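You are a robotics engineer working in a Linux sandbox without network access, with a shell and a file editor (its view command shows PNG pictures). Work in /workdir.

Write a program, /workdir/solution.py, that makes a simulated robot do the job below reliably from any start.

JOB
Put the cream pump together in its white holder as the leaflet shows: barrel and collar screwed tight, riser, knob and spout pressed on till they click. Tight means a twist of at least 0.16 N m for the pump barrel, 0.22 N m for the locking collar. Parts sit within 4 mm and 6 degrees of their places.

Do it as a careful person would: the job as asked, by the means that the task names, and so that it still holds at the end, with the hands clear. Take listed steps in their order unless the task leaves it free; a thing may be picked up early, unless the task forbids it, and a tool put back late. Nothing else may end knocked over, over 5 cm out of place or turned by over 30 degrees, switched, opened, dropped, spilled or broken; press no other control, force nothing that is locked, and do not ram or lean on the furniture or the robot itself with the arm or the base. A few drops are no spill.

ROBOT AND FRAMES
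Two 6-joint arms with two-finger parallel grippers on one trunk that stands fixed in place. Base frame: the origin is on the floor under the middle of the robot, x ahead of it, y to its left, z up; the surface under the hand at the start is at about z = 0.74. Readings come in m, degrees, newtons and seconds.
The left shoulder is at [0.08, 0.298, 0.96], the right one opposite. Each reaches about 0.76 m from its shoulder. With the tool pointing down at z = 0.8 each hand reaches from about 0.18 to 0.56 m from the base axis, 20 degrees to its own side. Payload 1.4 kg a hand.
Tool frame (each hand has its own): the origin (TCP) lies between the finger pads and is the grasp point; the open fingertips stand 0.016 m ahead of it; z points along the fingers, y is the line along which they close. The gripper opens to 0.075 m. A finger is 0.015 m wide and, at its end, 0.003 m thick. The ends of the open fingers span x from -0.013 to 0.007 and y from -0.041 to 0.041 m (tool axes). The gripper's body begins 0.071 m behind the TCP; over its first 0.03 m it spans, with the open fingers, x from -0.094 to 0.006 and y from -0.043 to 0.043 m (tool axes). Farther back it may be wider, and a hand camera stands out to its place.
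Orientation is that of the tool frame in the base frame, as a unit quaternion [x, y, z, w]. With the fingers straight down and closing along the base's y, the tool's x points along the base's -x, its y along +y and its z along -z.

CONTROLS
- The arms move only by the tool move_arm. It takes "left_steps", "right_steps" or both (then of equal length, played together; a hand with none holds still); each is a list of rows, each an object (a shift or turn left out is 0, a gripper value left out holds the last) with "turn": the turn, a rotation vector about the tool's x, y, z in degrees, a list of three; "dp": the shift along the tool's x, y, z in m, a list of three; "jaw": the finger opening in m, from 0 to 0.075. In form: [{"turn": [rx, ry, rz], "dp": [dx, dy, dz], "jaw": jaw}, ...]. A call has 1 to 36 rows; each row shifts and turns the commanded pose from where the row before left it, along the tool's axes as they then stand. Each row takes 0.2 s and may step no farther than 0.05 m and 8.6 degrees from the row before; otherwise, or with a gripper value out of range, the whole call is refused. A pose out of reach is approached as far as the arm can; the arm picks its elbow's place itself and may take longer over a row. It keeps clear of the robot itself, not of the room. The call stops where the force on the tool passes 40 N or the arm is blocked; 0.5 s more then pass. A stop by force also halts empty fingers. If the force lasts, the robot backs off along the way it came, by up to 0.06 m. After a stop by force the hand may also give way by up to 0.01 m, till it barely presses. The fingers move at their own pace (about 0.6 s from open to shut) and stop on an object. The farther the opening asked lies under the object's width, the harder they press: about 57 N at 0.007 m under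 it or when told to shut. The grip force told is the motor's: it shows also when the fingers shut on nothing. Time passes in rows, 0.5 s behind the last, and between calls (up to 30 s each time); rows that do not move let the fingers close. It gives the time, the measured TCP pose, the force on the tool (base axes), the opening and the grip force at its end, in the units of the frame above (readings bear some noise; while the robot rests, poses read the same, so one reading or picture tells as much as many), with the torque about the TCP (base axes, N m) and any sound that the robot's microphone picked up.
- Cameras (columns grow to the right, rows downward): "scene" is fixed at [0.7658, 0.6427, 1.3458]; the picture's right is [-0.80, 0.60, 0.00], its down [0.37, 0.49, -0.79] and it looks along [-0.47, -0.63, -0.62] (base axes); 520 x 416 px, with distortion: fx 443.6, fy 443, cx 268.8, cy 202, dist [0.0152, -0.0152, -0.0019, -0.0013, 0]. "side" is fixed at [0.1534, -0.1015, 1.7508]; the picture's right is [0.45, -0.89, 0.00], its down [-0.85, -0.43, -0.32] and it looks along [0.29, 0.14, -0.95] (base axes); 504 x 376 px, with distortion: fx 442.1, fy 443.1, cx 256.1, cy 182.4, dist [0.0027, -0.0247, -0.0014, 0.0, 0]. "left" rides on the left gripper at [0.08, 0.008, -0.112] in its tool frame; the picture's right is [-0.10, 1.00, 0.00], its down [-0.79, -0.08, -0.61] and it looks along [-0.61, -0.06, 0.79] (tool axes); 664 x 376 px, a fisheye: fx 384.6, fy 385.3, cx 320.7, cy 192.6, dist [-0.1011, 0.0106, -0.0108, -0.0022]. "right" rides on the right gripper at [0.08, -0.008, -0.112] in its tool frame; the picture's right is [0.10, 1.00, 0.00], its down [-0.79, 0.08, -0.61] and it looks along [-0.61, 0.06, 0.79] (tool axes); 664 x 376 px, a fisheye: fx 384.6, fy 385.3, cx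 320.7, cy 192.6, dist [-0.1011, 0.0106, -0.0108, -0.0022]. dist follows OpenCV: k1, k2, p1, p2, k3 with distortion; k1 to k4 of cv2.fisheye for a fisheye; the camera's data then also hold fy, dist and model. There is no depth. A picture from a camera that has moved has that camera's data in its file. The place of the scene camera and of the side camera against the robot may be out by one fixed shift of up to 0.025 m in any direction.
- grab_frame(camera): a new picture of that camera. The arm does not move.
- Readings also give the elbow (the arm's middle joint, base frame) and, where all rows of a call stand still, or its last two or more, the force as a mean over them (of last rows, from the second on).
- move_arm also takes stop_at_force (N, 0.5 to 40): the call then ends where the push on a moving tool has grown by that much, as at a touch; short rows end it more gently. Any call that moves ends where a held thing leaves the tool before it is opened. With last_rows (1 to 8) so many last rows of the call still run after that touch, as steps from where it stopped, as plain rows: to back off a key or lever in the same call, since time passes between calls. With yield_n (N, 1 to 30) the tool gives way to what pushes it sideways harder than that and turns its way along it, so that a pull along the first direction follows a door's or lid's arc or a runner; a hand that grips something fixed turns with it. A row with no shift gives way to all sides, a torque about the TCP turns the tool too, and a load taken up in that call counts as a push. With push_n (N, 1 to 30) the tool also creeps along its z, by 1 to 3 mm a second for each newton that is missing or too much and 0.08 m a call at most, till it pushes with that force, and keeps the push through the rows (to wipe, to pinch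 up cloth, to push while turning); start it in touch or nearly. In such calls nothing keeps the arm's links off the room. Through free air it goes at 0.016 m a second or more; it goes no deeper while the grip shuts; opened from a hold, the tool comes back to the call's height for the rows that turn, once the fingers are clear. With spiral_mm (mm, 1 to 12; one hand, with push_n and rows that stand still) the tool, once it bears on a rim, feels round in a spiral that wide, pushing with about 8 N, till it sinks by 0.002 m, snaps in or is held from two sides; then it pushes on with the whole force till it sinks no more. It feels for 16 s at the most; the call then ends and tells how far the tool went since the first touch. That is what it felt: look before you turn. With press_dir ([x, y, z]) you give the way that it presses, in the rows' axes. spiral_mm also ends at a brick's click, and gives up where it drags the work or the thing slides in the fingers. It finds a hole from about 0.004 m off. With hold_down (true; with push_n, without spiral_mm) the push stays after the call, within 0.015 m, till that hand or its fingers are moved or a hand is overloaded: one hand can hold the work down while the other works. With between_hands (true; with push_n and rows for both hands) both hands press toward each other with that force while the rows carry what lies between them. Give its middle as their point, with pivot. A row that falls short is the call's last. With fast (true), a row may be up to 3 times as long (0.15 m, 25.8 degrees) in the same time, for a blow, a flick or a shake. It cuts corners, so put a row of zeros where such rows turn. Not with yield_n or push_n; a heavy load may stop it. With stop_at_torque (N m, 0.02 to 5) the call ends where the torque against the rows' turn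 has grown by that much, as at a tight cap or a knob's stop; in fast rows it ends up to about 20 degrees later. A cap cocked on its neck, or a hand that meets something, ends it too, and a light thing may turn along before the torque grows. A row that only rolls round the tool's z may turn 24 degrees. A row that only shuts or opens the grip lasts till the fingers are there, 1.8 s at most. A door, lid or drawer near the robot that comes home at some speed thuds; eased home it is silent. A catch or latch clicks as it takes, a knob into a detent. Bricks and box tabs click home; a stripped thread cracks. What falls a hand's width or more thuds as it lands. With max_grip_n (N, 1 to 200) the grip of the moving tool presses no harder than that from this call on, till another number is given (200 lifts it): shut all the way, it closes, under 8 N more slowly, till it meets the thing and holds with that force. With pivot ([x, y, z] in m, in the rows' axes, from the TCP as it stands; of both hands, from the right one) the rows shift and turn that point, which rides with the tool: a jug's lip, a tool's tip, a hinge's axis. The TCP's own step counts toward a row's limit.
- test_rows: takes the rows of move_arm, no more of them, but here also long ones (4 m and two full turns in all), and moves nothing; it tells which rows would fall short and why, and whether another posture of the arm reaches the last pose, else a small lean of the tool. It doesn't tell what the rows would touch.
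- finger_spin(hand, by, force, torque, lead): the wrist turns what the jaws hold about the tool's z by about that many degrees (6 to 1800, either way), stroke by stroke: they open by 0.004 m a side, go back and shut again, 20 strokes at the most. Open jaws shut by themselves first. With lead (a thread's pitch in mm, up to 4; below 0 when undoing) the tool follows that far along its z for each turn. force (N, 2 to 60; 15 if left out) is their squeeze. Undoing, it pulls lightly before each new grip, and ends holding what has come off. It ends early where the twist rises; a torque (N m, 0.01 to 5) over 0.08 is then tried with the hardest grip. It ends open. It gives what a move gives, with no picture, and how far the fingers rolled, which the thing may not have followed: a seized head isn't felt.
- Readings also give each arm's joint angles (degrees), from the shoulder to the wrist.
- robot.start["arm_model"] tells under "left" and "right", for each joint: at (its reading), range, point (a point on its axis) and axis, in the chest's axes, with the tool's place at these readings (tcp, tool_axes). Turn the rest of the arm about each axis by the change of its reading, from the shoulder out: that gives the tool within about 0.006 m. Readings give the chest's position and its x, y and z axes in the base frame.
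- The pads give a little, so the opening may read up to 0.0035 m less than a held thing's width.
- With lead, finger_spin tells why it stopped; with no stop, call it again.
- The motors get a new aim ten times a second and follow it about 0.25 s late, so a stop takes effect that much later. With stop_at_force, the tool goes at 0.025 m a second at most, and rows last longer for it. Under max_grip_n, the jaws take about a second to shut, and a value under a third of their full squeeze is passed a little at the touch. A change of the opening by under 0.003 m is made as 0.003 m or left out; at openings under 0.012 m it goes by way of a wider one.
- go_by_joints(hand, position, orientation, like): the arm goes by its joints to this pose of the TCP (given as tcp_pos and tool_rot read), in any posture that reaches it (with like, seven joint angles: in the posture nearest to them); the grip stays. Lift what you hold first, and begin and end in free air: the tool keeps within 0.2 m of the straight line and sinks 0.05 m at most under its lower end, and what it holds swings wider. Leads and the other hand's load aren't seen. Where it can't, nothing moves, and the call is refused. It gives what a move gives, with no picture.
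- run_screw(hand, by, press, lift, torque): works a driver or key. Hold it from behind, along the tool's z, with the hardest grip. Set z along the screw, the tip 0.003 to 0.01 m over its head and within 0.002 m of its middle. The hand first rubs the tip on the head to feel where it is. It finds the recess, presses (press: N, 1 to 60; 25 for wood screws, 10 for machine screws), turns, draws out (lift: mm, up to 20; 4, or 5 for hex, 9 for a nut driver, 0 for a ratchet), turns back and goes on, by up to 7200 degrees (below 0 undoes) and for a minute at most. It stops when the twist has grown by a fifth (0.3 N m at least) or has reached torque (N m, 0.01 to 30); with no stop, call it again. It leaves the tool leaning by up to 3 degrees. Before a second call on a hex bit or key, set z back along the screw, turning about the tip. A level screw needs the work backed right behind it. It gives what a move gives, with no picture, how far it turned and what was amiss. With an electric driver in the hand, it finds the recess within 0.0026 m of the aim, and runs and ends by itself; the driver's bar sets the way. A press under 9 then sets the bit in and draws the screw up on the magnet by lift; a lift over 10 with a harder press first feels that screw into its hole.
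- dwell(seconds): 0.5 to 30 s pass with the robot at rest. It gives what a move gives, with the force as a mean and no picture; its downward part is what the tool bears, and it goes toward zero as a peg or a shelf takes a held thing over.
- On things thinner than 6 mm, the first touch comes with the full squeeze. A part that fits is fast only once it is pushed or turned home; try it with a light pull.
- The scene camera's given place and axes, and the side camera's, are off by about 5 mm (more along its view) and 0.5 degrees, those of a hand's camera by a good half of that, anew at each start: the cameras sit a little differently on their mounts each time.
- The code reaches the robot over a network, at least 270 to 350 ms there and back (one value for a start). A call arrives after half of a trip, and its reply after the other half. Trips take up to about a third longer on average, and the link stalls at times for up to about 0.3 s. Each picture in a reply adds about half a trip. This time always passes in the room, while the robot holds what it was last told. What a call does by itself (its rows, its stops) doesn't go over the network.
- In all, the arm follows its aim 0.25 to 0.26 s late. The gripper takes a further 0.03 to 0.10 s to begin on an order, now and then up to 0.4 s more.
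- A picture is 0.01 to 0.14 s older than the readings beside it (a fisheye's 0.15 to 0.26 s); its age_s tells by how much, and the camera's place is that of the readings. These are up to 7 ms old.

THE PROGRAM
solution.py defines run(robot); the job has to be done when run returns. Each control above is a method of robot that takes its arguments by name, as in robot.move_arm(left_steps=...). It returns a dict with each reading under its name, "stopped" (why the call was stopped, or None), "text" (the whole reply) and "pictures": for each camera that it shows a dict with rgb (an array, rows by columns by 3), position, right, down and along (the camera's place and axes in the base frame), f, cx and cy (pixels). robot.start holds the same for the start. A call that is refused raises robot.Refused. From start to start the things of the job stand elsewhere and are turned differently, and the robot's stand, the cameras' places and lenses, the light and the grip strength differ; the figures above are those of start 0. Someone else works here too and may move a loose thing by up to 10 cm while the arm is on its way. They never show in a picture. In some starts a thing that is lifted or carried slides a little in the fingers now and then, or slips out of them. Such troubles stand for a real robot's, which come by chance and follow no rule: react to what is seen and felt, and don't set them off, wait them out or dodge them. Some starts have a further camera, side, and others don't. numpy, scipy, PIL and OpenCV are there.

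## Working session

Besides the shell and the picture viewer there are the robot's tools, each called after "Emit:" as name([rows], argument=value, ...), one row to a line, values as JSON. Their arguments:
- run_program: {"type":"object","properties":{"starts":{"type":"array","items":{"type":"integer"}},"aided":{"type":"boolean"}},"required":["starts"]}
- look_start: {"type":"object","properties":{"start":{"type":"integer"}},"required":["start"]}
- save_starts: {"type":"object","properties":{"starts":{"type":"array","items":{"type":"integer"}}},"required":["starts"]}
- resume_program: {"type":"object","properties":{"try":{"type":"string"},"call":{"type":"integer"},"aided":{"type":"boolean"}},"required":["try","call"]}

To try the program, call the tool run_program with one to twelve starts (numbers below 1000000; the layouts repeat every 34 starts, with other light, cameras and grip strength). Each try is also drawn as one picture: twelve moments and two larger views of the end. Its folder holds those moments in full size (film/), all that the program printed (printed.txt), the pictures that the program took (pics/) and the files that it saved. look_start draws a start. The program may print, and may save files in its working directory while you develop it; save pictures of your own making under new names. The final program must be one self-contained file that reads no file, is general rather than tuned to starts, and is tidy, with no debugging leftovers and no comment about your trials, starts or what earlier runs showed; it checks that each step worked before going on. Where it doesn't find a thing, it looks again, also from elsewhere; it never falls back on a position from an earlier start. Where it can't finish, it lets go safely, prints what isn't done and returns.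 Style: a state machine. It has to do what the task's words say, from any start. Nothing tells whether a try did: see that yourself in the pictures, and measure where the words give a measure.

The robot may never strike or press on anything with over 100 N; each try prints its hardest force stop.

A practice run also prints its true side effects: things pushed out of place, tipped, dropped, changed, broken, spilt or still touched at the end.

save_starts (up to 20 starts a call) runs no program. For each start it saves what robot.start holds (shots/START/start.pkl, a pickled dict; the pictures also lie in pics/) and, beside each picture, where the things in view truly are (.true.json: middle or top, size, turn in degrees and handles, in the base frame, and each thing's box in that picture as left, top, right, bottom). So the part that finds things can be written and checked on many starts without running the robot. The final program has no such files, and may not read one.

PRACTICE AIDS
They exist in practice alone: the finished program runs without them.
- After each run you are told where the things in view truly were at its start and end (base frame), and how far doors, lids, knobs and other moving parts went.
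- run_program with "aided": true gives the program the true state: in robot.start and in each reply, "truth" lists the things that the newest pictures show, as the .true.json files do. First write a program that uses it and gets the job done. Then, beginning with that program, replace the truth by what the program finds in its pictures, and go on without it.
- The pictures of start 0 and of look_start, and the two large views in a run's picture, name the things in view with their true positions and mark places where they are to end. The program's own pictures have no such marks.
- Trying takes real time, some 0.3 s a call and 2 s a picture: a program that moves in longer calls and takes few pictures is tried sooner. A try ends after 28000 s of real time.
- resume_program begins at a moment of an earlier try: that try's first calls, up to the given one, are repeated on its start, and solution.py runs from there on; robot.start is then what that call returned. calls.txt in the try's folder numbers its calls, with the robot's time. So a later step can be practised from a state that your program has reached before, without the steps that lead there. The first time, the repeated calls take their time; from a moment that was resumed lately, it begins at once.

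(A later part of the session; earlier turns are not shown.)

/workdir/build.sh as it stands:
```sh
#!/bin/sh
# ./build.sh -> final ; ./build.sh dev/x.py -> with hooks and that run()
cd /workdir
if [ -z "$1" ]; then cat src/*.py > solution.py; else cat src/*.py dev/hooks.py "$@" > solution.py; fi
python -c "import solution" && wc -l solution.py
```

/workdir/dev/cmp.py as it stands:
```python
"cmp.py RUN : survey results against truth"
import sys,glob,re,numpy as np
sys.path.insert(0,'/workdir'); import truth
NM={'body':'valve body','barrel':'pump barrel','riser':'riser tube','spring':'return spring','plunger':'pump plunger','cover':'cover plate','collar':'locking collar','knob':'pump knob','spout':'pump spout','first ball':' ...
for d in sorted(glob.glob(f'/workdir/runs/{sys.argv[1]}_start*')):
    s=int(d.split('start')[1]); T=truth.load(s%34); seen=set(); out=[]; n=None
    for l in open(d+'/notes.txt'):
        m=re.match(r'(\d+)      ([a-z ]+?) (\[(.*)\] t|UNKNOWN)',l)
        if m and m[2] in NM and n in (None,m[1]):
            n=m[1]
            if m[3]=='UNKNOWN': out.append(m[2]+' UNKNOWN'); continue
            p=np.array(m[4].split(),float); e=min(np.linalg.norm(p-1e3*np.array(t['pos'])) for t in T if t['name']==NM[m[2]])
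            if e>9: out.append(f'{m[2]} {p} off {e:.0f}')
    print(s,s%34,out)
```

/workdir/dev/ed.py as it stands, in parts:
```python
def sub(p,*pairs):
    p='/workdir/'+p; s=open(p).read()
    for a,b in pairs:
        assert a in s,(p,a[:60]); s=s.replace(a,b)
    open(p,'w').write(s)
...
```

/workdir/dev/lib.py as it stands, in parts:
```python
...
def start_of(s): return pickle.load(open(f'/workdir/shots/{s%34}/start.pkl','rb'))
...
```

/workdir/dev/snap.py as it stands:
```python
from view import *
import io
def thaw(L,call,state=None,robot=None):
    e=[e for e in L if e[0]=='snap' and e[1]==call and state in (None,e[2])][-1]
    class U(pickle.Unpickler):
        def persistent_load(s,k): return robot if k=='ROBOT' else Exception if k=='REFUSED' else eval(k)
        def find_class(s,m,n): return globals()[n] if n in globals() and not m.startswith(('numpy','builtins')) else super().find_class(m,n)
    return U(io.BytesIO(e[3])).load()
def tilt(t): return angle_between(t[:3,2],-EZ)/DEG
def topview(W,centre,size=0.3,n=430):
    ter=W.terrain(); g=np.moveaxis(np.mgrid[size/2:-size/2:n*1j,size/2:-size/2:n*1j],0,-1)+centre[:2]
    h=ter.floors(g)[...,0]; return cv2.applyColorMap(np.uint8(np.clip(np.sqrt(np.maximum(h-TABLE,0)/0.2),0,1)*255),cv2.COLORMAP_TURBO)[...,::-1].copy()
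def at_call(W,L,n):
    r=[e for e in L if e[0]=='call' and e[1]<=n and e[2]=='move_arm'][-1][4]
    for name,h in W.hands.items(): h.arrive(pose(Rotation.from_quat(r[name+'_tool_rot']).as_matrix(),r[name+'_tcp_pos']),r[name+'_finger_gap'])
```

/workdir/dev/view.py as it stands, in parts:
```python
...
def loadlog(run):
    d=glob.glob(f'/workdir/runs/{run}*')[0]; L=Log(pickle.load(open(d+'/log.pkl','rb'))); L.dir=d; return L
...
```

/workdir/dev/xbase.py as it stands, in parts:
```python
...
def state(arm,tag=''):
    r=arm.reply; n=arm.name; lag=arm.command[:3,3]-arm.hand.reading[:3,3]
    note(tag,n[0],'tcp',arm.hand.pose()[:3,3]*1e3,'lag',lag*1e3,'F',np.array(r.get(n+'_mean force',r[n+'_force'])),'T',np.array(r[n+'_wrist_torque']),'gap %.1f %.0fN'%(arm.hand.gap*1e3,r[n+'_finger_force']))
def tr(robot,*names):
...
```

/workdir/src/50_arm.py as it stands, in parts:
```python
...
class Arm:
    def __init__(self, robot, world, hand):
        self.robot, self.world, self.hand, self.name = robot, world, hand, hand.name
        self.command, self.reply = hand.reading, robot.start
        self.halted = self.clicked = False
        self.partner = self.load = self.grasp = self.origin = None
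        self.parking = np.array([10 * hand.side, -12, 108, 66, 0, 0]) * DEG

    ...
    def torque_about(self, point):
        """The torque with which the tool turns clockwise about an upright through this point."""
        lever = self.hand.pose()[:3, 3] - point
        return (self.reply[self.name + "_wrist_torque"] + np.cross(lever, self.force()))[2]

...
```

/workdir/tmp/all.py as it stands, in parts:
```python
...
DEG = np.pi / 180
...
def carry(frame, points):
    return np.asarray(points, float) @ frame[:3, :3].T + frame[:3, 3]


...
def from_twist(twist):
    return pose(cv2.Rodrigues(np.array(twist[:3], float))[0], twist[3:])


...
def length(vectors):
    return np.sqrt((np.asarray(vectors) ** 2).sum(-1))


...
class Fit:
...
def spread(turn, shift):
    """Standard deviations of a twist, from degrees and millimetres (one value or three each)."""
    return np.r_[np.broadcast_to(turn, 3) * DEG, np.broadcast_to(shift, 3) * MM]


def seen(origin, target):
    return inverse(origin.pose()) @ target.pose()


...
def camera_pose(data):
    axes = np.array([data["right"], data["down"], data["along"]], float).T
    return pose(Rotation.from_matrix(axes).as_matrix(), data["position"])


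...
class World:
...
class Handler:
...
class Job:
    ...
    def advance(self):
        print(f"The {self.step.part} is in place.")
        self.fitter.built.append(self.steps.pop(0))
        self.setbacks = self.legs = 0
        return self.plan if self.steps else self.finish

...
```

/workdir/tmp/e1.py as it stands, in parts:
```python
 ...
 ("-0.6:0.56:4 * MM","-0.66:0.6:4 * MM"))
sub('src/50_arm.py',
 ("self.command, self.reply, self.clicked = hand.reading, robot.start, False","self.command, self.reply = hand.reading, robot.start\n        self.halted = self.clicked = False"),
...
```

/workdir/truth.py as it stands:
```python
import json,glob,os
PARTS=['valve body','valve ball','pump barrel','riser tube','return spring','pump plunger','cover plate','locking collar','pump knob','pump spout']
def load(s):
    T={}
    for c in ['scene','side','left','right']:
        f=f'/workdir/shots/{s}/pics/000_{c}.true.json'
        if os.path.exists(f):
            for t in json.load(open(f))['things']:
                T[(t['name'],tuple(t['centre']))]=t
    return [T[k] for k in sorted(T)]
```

```bash
cd /workdir/dev && sed -i "s/t\['pos'\]/t['centre']/" cmp.py && python cmp.py 032; cat s2.py sv.py | head -60; cat hooks.py
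```

```text
34 0 []
35 1 []
36 2 []
37 3 ['body [707. 369. 761.] off 9']
38 4 []
40 6 []
41 7 []
43 9 ['first ball [399. 285. 754.] off 163']
44 10 []
46 12 ['second ball [592. 313. 747.] off 9', 'plunger [645. 389. 777.] off 10', 'collar [ 653. -333.  750.] off 11']
47 13 []
48 14 ['second ball UNKNOWN']
from s1 import *
def errs(W,T,n):
    th=W.things[n]; p=th.pose()
    if not th.known: return 'NONE'
    if n not in T: return '%.0f'%(heading(p[:3,0])/DEG)
    e=min((length(carry(p,th.shape.centre)-T[m]['centre']) for m in (('first ball','second ball') if 'ball' in n else (n,)) if m in T))*1e3
    return '%.0f/%.0f'%(e,angle_between(p[:3,2],EZ)/DEG)+('' if th.shape in SYMMETRIC else '/%.0f'%(wrapped(heading(p[:3,0])-T[n]['yaw']*DEG)/DEG))
M={}
_m=Search.merit
def merit(s,thing,place): r=_m(s,thing,place); M.setdefault(thing.name,[]).append(r); return r
Search.merit=merit
def detect(s,verbose=0):
    W,views=replay(s); T=named(load(s)); t0=time.time(); M.clear(); take_stock(W,views)
    print(s,'%.0fs'%(time.time()-t0),' '.join('%s %s'%(n[:4],errs(W,T,n))+(str(np.sort(M[n])[::-1][:2].round(1)) if 'ball' in n else '') for g in SEARCH_ORDER for n in g)); return W,views,None
if __name__=='__main__':
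  for s in map(int,sys.argv[1].split(',')): detect(s,len(sys.argv)>2)
from lib import *
STARTS=[1,3,5,7,8,10,11,14,18,21,24,31]
def dec(p): return {**p,'rgb':cv2.imdecode(p['rgb'],1)}
def survey_log(s):
    "start dict, list of (camera name, picture data, gap)"
    L=pickle.load(open(glob.glob(f'/workdir/runs/03[0-9]_start{s}/log.pkl')[0],'rb')); st=next(e[2] for e in L if e[0]=='start'); st['pictures']={n:dec(p) for n,p in st['pictures'].items()}
    out=[]; r=st
    for e in L:
        if e[0]!='call': continue
        if e[2]=='grab_frame': n=e[3]['camera']; out.append((n,dec(e[4]['pictures'][n]),r[n+'_finger_gap']))
        else: r=e[4]
    return st,out
if __name__=='__main__':
    st,P=survey_log(int(sys.argv[1])); grid([p[1]['rgb'] for p in P[1:9]+P[10:]],4,'/workdir/tmp/a.png',0.75)
# ---- dev hooks ----
import pickle, time, traceback
LOG=[]; CALLS=[0]
def note(*a):
    LOG.append(('note',CALLS[0],' '.join(map(str,a))))
class Spy:
    def __init__(s,robot): s._r=robot; s.start=robot.start; s.Refused=robot.Refused; s.truth=robot.start.get('truth')
    def __getattr__(s,name):
        if name.startswith('_'): raise AttributeError(name)
        f=getattr(s._r,name)
        def g(**k):
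            if CALLS[0]>1500: raise KeyboardInterrupt
            r=f(**k); CALLS[0]+=1
            if r.get('truth') is not None: s.truth=r['truth']
            rr={a:b for a,b in r.items() if a!='pictures'}
            if r.get('pictures'): rr['pictures']={c:{a:b for a,b in p.items() if a!='rgb'} for c,p in r['pictures'].items()}
            rr.pop('text',0); rr.pop('truth',0); LOG.append(('call',CALLS[0],name,k,rr))
            extra=[l for l in r['text'].splitlines() if not l.startswith(('left_','right_','chest','time_s','left joints','right joints'))]
            if name!='grab_frame' and (extra or r.get('stopped')): note('  >',name,r.get('stopped'),' | '.join(extra)[:300])
            return r
        return g
_match=World.match
def match_logged(self,sights,*a,**k):
    before=[seen(v.camera,t) for v,t in sights]; fits=_match(self,sights,*a,**k)
    for (view,t),b,fit in zip(sights,before,fits): C=view.camera.pose(); LOG.append(('fit',view.picture.call,view.hand.name,t.name,b,fit.relative,fit.share,fit.expected,C,view.picture.gap,C@view.robot[0][1],seen(view.camera,t)))
    return fits
_pinit=Picture.__init__
def pinit(self,*a): _pinit(self,*a); self.call=CALLS[0]
Picture.__init__=pinit
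World.match=match_logged
def save_log(): pickle.dump(LOG,open('log.pkl','wb'))
def snapshot(name,obj):
    pickle.dump(obj,open(f'snap_{name}.pkl','wb')); note('SNAP',name)
np.set_printoptions(precision=2,suppress=True,linewidth=200)
```

View /workdir/runs/032_start43/film.png

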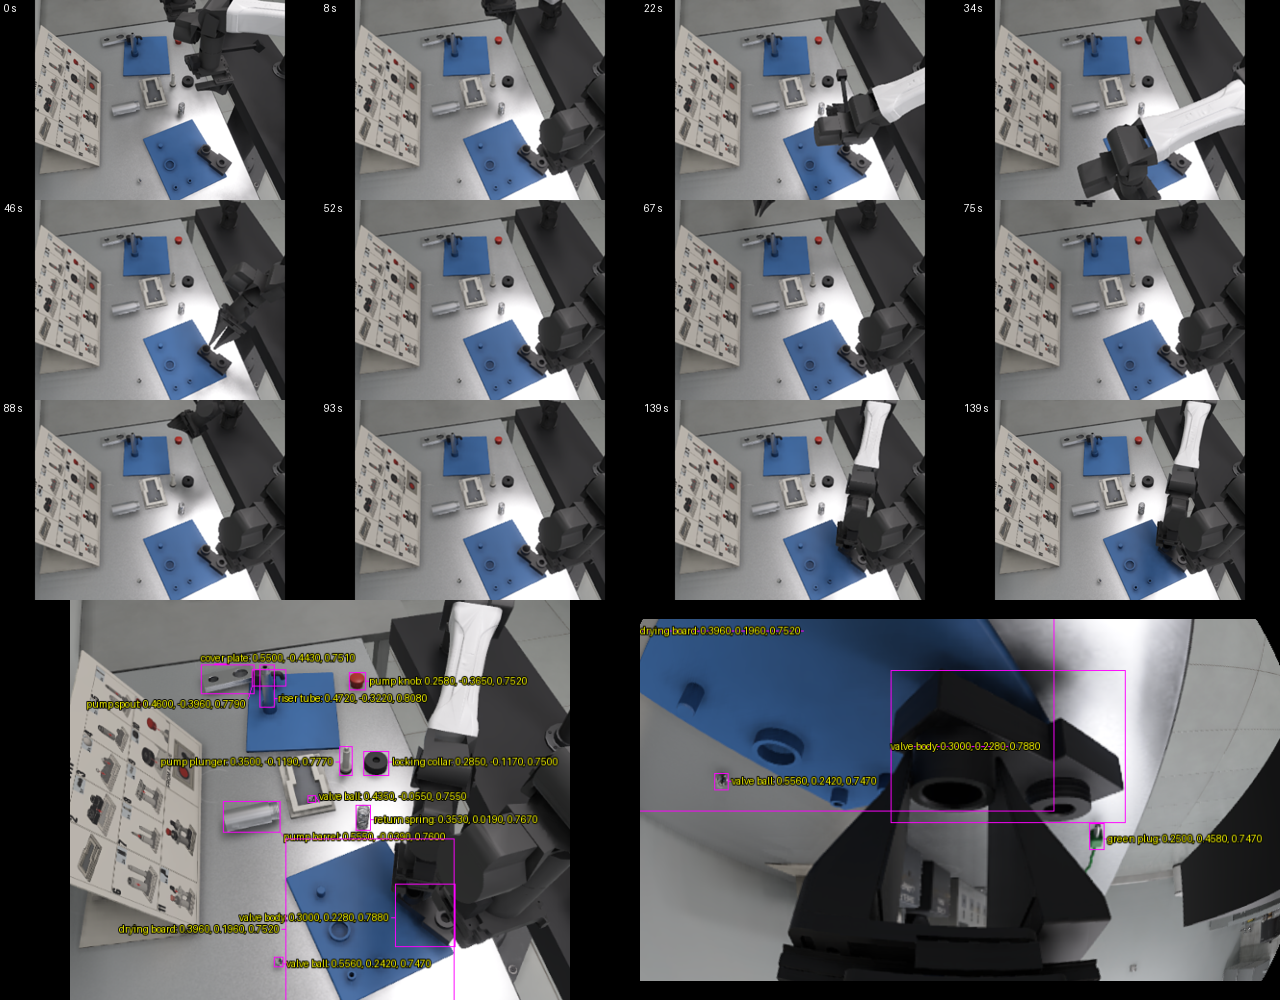

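```bash
cd /workdir/dev && cat ed.py; cat lib.py; cat ../src/25_fit.py; sed -n 1,215p ../src/30_belief.py
```

```text
def sub(p,*pairs):
    p='/workdir/'+p; s=open(p).read()
    for a,b in pairs:
        assert a in s,(p,a[:60]); s=s.replace(a,b)
    open(p,'w').write(s)
def cut(p,a,b,new):
    "replace from marker a up to (not including) marker b (None = end)"
    p='/workdir/'+p; s=open(p).read(); i=s.index(a); j=s.index(b,i+1) if b else len(s); open(p,'w').write(s[:i]+new+s[j:])
import glob,sys,pickle,time,os
sys.path.insert(0,'/workdir'); sys.path.insert(0,'/workdir/dev')
os.environ.setdefault('OMP_NUM_THREADS','1'); os.environ.setdefault('OPENBLAS_NUM_THREADS','1')
open('/workdir/tmp/all.py','w').write(''.join(open(_f).read() for _f in sorted(glob.glob('/workdir/src/*.py')))); exec(compile(open('/workdir/tmp/all.py').read(),'/workdir/tmp/all.py','exec'))
from util import grid,crop
from truth import load
np.set_printoptions(precision=3,suppress=True,linewidth=170)
def start_of(s): return pickle.load(open(f'/workdir/shots/{s%34}/start.pkl','rb'))
def arrive(W,e):
    "feed a log entry's readings to the hands; returns hand, picture"
    for n,h in W.hands.items():
        if n==e['cam']: tool=camera_pose(e['pic'])@inverse(h.mount)
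        else: tool=pose(Rotation.from_quat(e['r'][n+'_tool_rot']).as_matrix(),e['r'][n+'_tcp_pos'])
        h.arrive(tool,e['r'][n+'_finger_gap'])
    h=W.hands[e['cam']]; return h,Picture(e['pic'],h.gap)
def zoom(picture,centre,size,n=400,pieces=(),screens=None,up=None,gamma=1):
    "pinhole crop round a camera-frame point with outlines of (shape, relative) drawn"
    D=length(centre); z=centre/D; x=unit(np.cross(z,up)) if up is not None else unit(np.cross(EY,z)); R=np.c_[x,np.cross(z,x),z]; f=n*D/size
    X,Y=np.meshgrid(np.arange(n)-n/2,np.arange(n)-n/2); u=picture.project(np.stack([X/f,Y/f,np.ones_like(X)],-1)@R.T).astype(np.float32)
    im=cv2.remap(picture.rgb,u[...,0],u[...,1],cv2.INTER_CUBIC)
    if gamma!=1: im=(255*(im/255.)**gamma).astype(np.uint8)
    for sh,rel in pieces:
        o=seen_outline(picture,sh,rel,[s for s in (screens or []) if not (s[0] is sh and np.allclose(s[1],rel,atol=2e-2))])
        P=carry(rel,o.points)@R
        for p,out in zip(P[:,:2]/P[:,2:]*f+n/2,o.outer): cv2.circle(im,tuple(np.clip(p*16,-9999,99999).round().astype(int)),14,(0,255,0) if out else (255,0,255),-1,cv2.LINE_AA,4)
    return im
TN={'valve body':'body','pump barrel':'barrel','riser tube':'riser','return spring':'spring','pump plunger':'plunger','cover plate':'cover','locking collar':'collar','pump knob':'knob','pump spout':'spout'}
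def named(truth):
    out={}
    for t in truth:
        if t['name'] in TN: out[TN[t['name']]]=t
        elif t['name']=='valve ball': out['second ball' if 'first ball' in out else 'first ball']=t
        elif t['name']=='drying board': out['left board' if t['centre'][1]>0 else 'right board']=t
    return out
def fit_outline(p,sh,rel,prior,scr):
    f,=fit_outlines(p,[(sh,rel,scr)],prior); return f if f.expected>1 else None
def rel(a,b): return to_twist(inverse(a)@b)/spread(1,1)
@dataclass
class Fit:
    relative: np.ndarray        # the shape's pose in the camera's frame
    information: np.ndarray
    support: float              # how much of the outline lies on edges
    expected: float             # how much of it is in view

    @property
    def share(self):
        return self.support / (self.expected + 0.5)


def seen_outline(picture, shape, relative, screens):
    """The outline less what is out of the picture or behind the screens (shape, pose)."""
    outline = shape.outline(inverse(relative)[:3, 3])
    points = carry(relative, outline.points + 0.3 * MM * outline.normals)
    keep = picture.shows(picture.project(points))
    for screen, place in screens:
        centre = carry(place, screen.centre)
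        near = keep & (length(np.cross(unit(points), centre)) < screen.radius)
        if near.any():
            far = 2 if shape is SPRING and screen is BARREL else 1      # its mouth looks like a turn
            hidden = screen.thickness(inverse(place)[:3, 3], points[near] @ place[:3, :3], 0, far)
            keep[near] = hidden < 0.02 * MM
    return outline[keep]


def trace_of(picture, shape, relative, screens):
    return Trace(picture, shape, seen_outline(picture, shape, relative, screens), relative)


def fit_outlines(guesses, prior):
    """The poses at which some shapes lie best on the edges in pictures. Each guess is a picture, a
    shape, its pose and its screens, and `prior` is the joint covariance of the poses' twists."""
    stiffness, root = np.linalg.inv(prior), np.linalg.cholesky(prior)
    parts = [slice(6 * index, 6 * index + 6) for index in range(len(guesses))]
    draws = np.random.default_rng(0).normal(size=(150, len(prior)))
    draws[0], twist = 0, np.zeros(len(prior))
    for stage in range(3):
        traces = [trace_of(picture, shape, relative @ from_twist(twist[part]), screens)
                  for (picture, shape, relative, screens), part in zip(guesses, parts)]
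        doubt = np.concatenate([length(trace.jacobian @ root[part]) for trace, part in zip(traces, parts)])
        reach = np.clip(2.5 * np.percentile(doubt, 80) / 4 ** stage, 3, 45) if len(doubt) else 3
        for trace in traces:
            trace.search(reach)
        steps = draws[:int(reach * 5) - 14] @ root.T / 4 ** stage
        for blur in np.geomspace(max(1.2, reach / 7), 0.7, 6 if len(steps) > 1 else 3):
            information, pull = np.zeros((len(steps), *prior.shape)), np.zeros(steps.shape)
            for trace, part in zip(traces, parts):
                information[:, part, part], pull[:, part] = trace.pull(steps[:, part], blur)
            steps = np.linalg.solve(information + stiffness, (pull - stiffness @ twist)[..., None])[..., 0]
        support = np.array([trace.support(steps[:, part]) for trace, part in zip(traces, parts)])
        best = np.argmax(support.sum(0) - 0.5 * (((twist + steps) @ stiffness) * (twist + steps)).sum(1))
        for part in parts:
            twist[part] = to_twist(from_twist(twist[part]) @ from_twist(steps[best, part]))
        if reach == 3:
            break
    return [Fit(guess[2] @ from_twist(twist[part]), information[best, part, part], found, trace.weights.sum())
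            for guess, part, found, trace in zip(guesses, parts, support[:, best], traces)]


def slack_of(shape, relative):
    """What the fit of a shape may be wrong by as a whole, as its model isn't exact."""
    toward = inverse(relative)[:3, 3] - shape.centre
    slack = np.diag(spread(0.25, 0.15) ** 2)
    slack[3:, 3:] += np.outer(toward, toward) * (0.25 * MM / shape.radius) ** 2
    return slack * (16 if shape.tone == "coil" else 1)


# ---------------------------------------------------------------------------------------------
# What the robot believes: a tree of uncertain frames under one Kalman filter.
# ---------------------------------------------------------------------------------------------

def spread(turn, shift):
    """Standard deviations of a twist, from degrees and millimetres (one value or three each)."""
    return np.r_[np.broadcast_to(turn, 3) * DEG, np.broadcast_to(shift, 3) * MM]


def seen(origin, target):
    return inverse(origin.pose()) @ target.pose()


class Belief:
    def __init__(self):
        self.covariance = np.zeros((0, 0))
        self.members = []

    def enrol(self, member, deviations):
        size = len(self.covariance)
        self.covariance = np.pad(self.covariance, (0, len(deviations)))
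        self.covariance[size:, size:] = np.diag(np.square(deviations))
        self.members.append(member)
        return slice(size, size + len(deviations))

    def dismiss(self, count):
        """Forgets the members that came last."""
        del self.members[len(self.members) - count:]
        size = self.members[-1].part.stop
        self.covariance = self.covariance[:size, :size].copy()

    def rewrite(self, part, rows, noise):
        """Makes a part of the state a linear function of the old state, plus noise."""
        self.covariance[part] = rows @ self.covariance
        self.covariance[:, part] = self.covariance @ rows.T
        self.covariance[part, part] += noise

    def rows(self, part):
        return np.eye(part.stop - part.start, len(self.covariance), part.start)

    @staticmethod
    def between(origin, target):
        """The pose of one frame in another, and how it depends on the state."""
        relative = seen(origin, target)
        return relative, target.jacobian() - adjoint(inverse(relative)) @ origin.jacobian()

    def constrain(self, rows, deviation):
        """Takes in that these functions of the state are right to within `deviation`."""
        cross = self.covariance @ rows.T
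        self.covariance -= cross @ np.linalg.solve(rows @ cross + deviation ** 2 * np.eye(len(rows)), cross.T)

    def observe(self, pairs, fits, slack, wobble):
        """Takes in fits of one frame's pose in another. `slack` is the covariance of what the fits
        may be wrong by, and `wobble` one of the state that is added if they come as a surprise."""
        information = block_diag(*(fit.information for fit in fits))
        rows = np.vstack([self.between(*pair)[1] for pair in pairs])

        def misses():
            return np.concatenate([to_twist(inverse(seen(*pair)) @ fit.relative)
                                   for pair, fit in zip(pairs, fits)])

        for scale in (0, 1, 4, 16):
            cross = (self.covariance + scale * wobble) @ rows.T
            gain = np.linalg.solve(np.eye(len(rows)) + information @ (rows @ cross + slack), information)
            if misses() @ gain @ misses() < 10 + 1.5 * len(rows):
                break
        moved = np.zeros(len(cross))
        for _ in range(2):
            step = cross @ gain @ (misses() + rows @ moved) - moved
            moved += step
            for member in self.members:
                member.nudge(step[member.part])
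        shrink = cross @ gain @ cross.T
        self.covariance += scale * wobble - (shrink + shrink.T) / 2


class Frame:
    def __init__(self, belief, parent, local, deviations):
        self.belief, self.parent, self.local = belief, parent, local
        self.part = belief.enrol(self, deviations)

    def pose(self):
        return self.parent.pose() @ self.local if self.parent else self.local

    def jacobian(self):
        rows = self.belief.rows(self.part)
        return rows + adjoint(inverse(self.local)) @ self.parent.jacobian() if self.parent else rows

    def nudge(self, step):
        self.local = self.local @ from_twist(step)

    def reset(self, parent, local):
        """Puts the frame somewhere new and forgets what was known of it."""
        self.parent, self.local = parent, local
        self.belief.rewrite(self.part, 0 * self.belief.rows(self.part), 0)

    def attach(self, parent):
        """Hands the frame over to another parent where it stands."""
        local, rows = (self.belief.between(parent, self) if parent
                       else (self.pose(), self.jacobian()))
        self.parent, self.local = parent, local
        self.belief.rewrite(self.part, rows, 0)

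    def turn_axes(self, turn):
        self.local = self.local @ turn
        self.belief.rewrite(self.part, adjoint(inverse(turn)) @ self.belief.rows(self.part), 0)

    def unseen_move(self, deviations, pivot):
        """The covariance of a move told in the axes of `pivot`, a pose in the base frame."""
        rates = self.belief.rows(self.part).T @ adjoint(inverse(self.pose()) @ pivot) * deviations
        return rates @ rates.T

    def loosen(self, deviations, pivot):
        self.belief.covariance += self.unseen_move(deviations, pivot)


class Thing(Frame):
    def __init__(self, belief, name, shape):
        super().__init__(belief, None, np.eye(4), np.zeros(6))
        self.name, self.shape, self.known, self.missed_at = name, shape, False, []

    def lose(self):
        """It isn't where it was believed to be."""
        self.missed_at.append(self.pose())
        self.reset(None, self.pose())
        self.known = False

    def centre(self):
        return carry(self.pose(), self.shape.centre)

    def landmarks(self):
        return carry(self.pose(), self.shape.skin[::1 + len(self.shape.skin) // 30])

    def doubt(self, turn, shift):
        """Allows for a move about the thing's centre (degrees and millimetres, base axes)."""
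        self.loosen(spread(turn, shift), shifted(*self.centre()))

    def straighten(self):
        """Turns the axes of a round thing about its own z so that x is level."""
        place = self.pose()
        if self.shape is BALL:
            self.turn_axes(about(BALL.centre, pose(place[:3, :3].T)))
        elif self.shape in SYMMETRIC:
            self.turn_axes(turned(EZ, np.arctan2(-place[2, 0], place[2, 1])))

    def held(self):
        return isinstance(self.parent, Hand)

    def height_doubt(self):
        return np.sqrt(np.diag(self.belief.covariance)[self.part][5])

    def wobble(self):
        """A small move that may have come about unseen."""
        if self.held():
            return self.unseen_move(spread((0.5, 1.5, 0.5), (0.7, 0.1, 0.7)), self.parent.pose())
        return self.unseen_move(spread((0.3, 0.3, 1), (1, 1, 0.3)), shifted(*self.centre()))


# The arm: swing about the upright, shoulder, elbow, wrist pitch, wrist yaw and roll.
SHOULDER_OUT, UPPER_ARM, FOREARM, WRIST = 0.02, 0.264, np.hypot(0.06, 0.245), 0.0741
AXES = (2, 1, 1, 1, 0, 2)
ELBOW_BEND = np.arctan2(0.06, 0.245)
TOOL = np.array([0.044, 0, 0.1663])
LOWEST = np.array([-148, -88, 14, -85, -85, -118]) * DEG
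HIGHEST = np.array([148, 118, 175, 85, 85, 118]) * DEG
STIFFNESS = np.array([6, 6, 8, 1.2, 0.4, 0.2]) / DEG       # N m per radian


class Kinematics:
    def __init__(self, base):
        self.base = base

    def links(self, joints):
        """A frame on the axis of each joint, turned with it, and last the tool's."""
        shifts = [0, EX * SHOULDER_OUT, EZ * UPPER_ARM, (-0.06, 0, 0.245), EZ * WRIST, 0]
        frames = [self.base]
        for axis, shift, angle in zip(AXES, shifts, np.moveaxis(joints, -1, 0)):
            step, i, j = np.tile(np.eye(4), angle.shape + (1, 1)), (axis + 1) % 3, (axis + 2) % 3
            step[..., i, i] = step[..., j, j] = np.cos(angle)
            step[..., j, i], step[..., i, j], step[..., :3, 3] = np.sin(angle), -np.sin(angle), shift
            frames.append(frames[-1] @ step)
        return frames[1:] + [frames[-1] @ pose(shift=TOOL)]

    def forward(self, joints):
        return self.links(joints)[-1]

    def rates(self, joints):
        """The tool's twist for a turn of each joint."""
        *frames, tool = self.links(joints)
        frames = inverse(tool) @ np.array(frames)
        axes = frames[range(6), :3, AXES]
        return np.c_[axes, np.cross(frames[:, :3, 3], axes)].T

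    def solve(self, tools):
        """Joint angles for one tool pose or an array of them; NaN where it is too far."""
        tools = inverse(self.base) @ tools
        turn = tools[..., :3, :3]
        x, y, z = np.moveaxis(tools[..., :3, 3] - turn @ TOOL, -1, 0)
        swung = np.arctan2(y, x)
        cos, sin = np.cos(swung)[..., None], np.sin(swung)[..., None]
        outward = cos * turn[..., 0, :] + sin * turn[..., 1, :]
        sideways = cos * turn[..., 1, :] - sin * turn[..., 0, :]
        pitch = np.arctan2(outward[..., 2], turn[..., 2, 2]) % (2 * np.pi)
        out = np.hypot(x, y) - SHOULDER_OUT - WRIST * np.sin(pitch)
        up = z - WRIST * np.cos(pitch)
        bend = (out ** 2 + up ** 2 - UPPER_ARM ** 2 - FOREARM ** 2) / (2 * UPPER_ARM * FOREARM)
        bend = np.arccos(np.where(abs(bend) < 1, bend, np.nan))
        shoulder = np.arctan2(out, up) - np.arctan2(FOREARM * np.sin(bend),
                                                    UPPER_ARM + FOREARM * np.cos(bend))
        elbow = bend + ELBOW_BEND
        return np.stack([swung, shoulder, elbow, pitch - shoulder - elbow,
                         -np.arcsin(np.clip(sideways[..., 2], -1, 1)),
                         np.arctan2(sideways[..., 0], sideways[..., 1])], -1)
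```

```bash
cd /workdir/dev && python - <<'E'
from ed import *
sub('src/50_arm.py',("np.array([10 * hand.side, -12, 108, 66, 0, 0])","np.array([45 * hand.side, -12, 108, 66, 0, 0])"))
E
cat > mock.py <<'E'
"mock.py RUN : happy-path dry run from the first plan snapshot, with a perfect robot"
from snap import *
class Robot:
    Refused=KeyError
    def __init__(s): s.n=0; s.turn=0
    def bind(s,job):
        s.job=job; s.P={n:a.command.copy() for n,a in job.fitter.arms.items()}; s.gap={n:a.hand.gap for n,a in job.fitter.arms.items()}
    def grab_frame(s,camera):
        s.n+=1; h=s.job.world.hands[camera]; c=s.P[camera]@h.mount
        return {'pictures':{camera:{**s.pic[camera],'position':c[:3,3],'right':c[:3,0],'down':c[:3,1],'along':c[:3,2]}}}
    def move_arm(s,**k):
        s.n+=1; r={'stopped':None,'text':'','heard':''}; job=s.job
        for n in s.P:
            for row in k.get(n+'_steps',[]):
                assert length(row['dp'])<=0.05 and length(row['turn'])<=8.6,row
                s.P[n]=s.P[n]@from_twist(np.r_[np.array(row['turn'])*DEG,row['dp']])
                if 'jaw' in row: s.gap[n]=row['jaw'] if row['jaw']>0 else (job.fitter.arms[n].grasp.width if job.fitter.arms[n].load else job.carry.grasp.width)
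            r.update({n+'_tcp_pos':s.P[n][:3,3].copy(),n+'_tool_rot':Rotation.from_matrix(s.P[n][:3,:3]).as_quat(),n+'_finger_gap':s.gap[n],n+'_force':[0,0,0],n+'_wrist_torque':np.array([0,0,0.]),n+'_finger_force':50})
        st=[f.name for f in traceback.extract_stack()]
        if 'screw' in st:
            s.turn+=1
            if s.turn>75: r[job.arm.name+'_wrist_torque']=np.array([0,0,0.3+0.05*(s.turn-75)])
        else: s.turn=0
        if 'press' in st: r['heard']='snap'
        return r
import traceback
def fit(self,sights,wobble): return [Fit(seen(v.camera,t),np.diag(1/spread(0.5,0.3)**2),30,50) for v,t in sights]
World.fit=fit
if __name__=='__main__':
  for run in sys.argv[1:]:
    L=loadlog(run); n=next(e[1] for e in L if e[0]=='snap' and e[2]=='plan'); R=Robot(); job=thaw(L,n,'plan',R); R.bind(job); job.troubles=(Setback,)
    R.pic=start_of(0)['pictures']
    for a in job.fitter.arms.values(): a.parking=np.array([45*a.hand.side,-12,108,66,0,0])*DEG
    Handler.survey=lambda s,variety: None
    job.start=job.plan; job.PATIENCE=1; t0=time.time(); out=[]; _p=print
    print=lambda *a: out.append(' '.join(map(str,a)).replace(' is in place.','').replace('The ',''))
    try: job.run()
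    finally: print=_p; print(run,R.n,'%.0fs'%(time.time()-t0),', '.join(out))
E
timeout 550 python mock.py 032_start34 032_start35 2>&1 | tail -20
```

```text
The plunger is in place.
The cover is in place.
The collar is in place.
The knob is in place.
The spout is in place.
The pump is together.
032_start34 450 34s 
The body is in place.
The first ball is in place.
The second ball is in place.
The barrel is in place.
The riser is in place.
The spring is in place.
The plunger is in place.
The cover is in place.
The collar is in place.
The knob is in place.
The spout is in place.
The pump is together.
032_start35 450 34s 
```

```bash
cd /workdir && ./build.sh dev/log.py
```

```text
2527 solution.py
```

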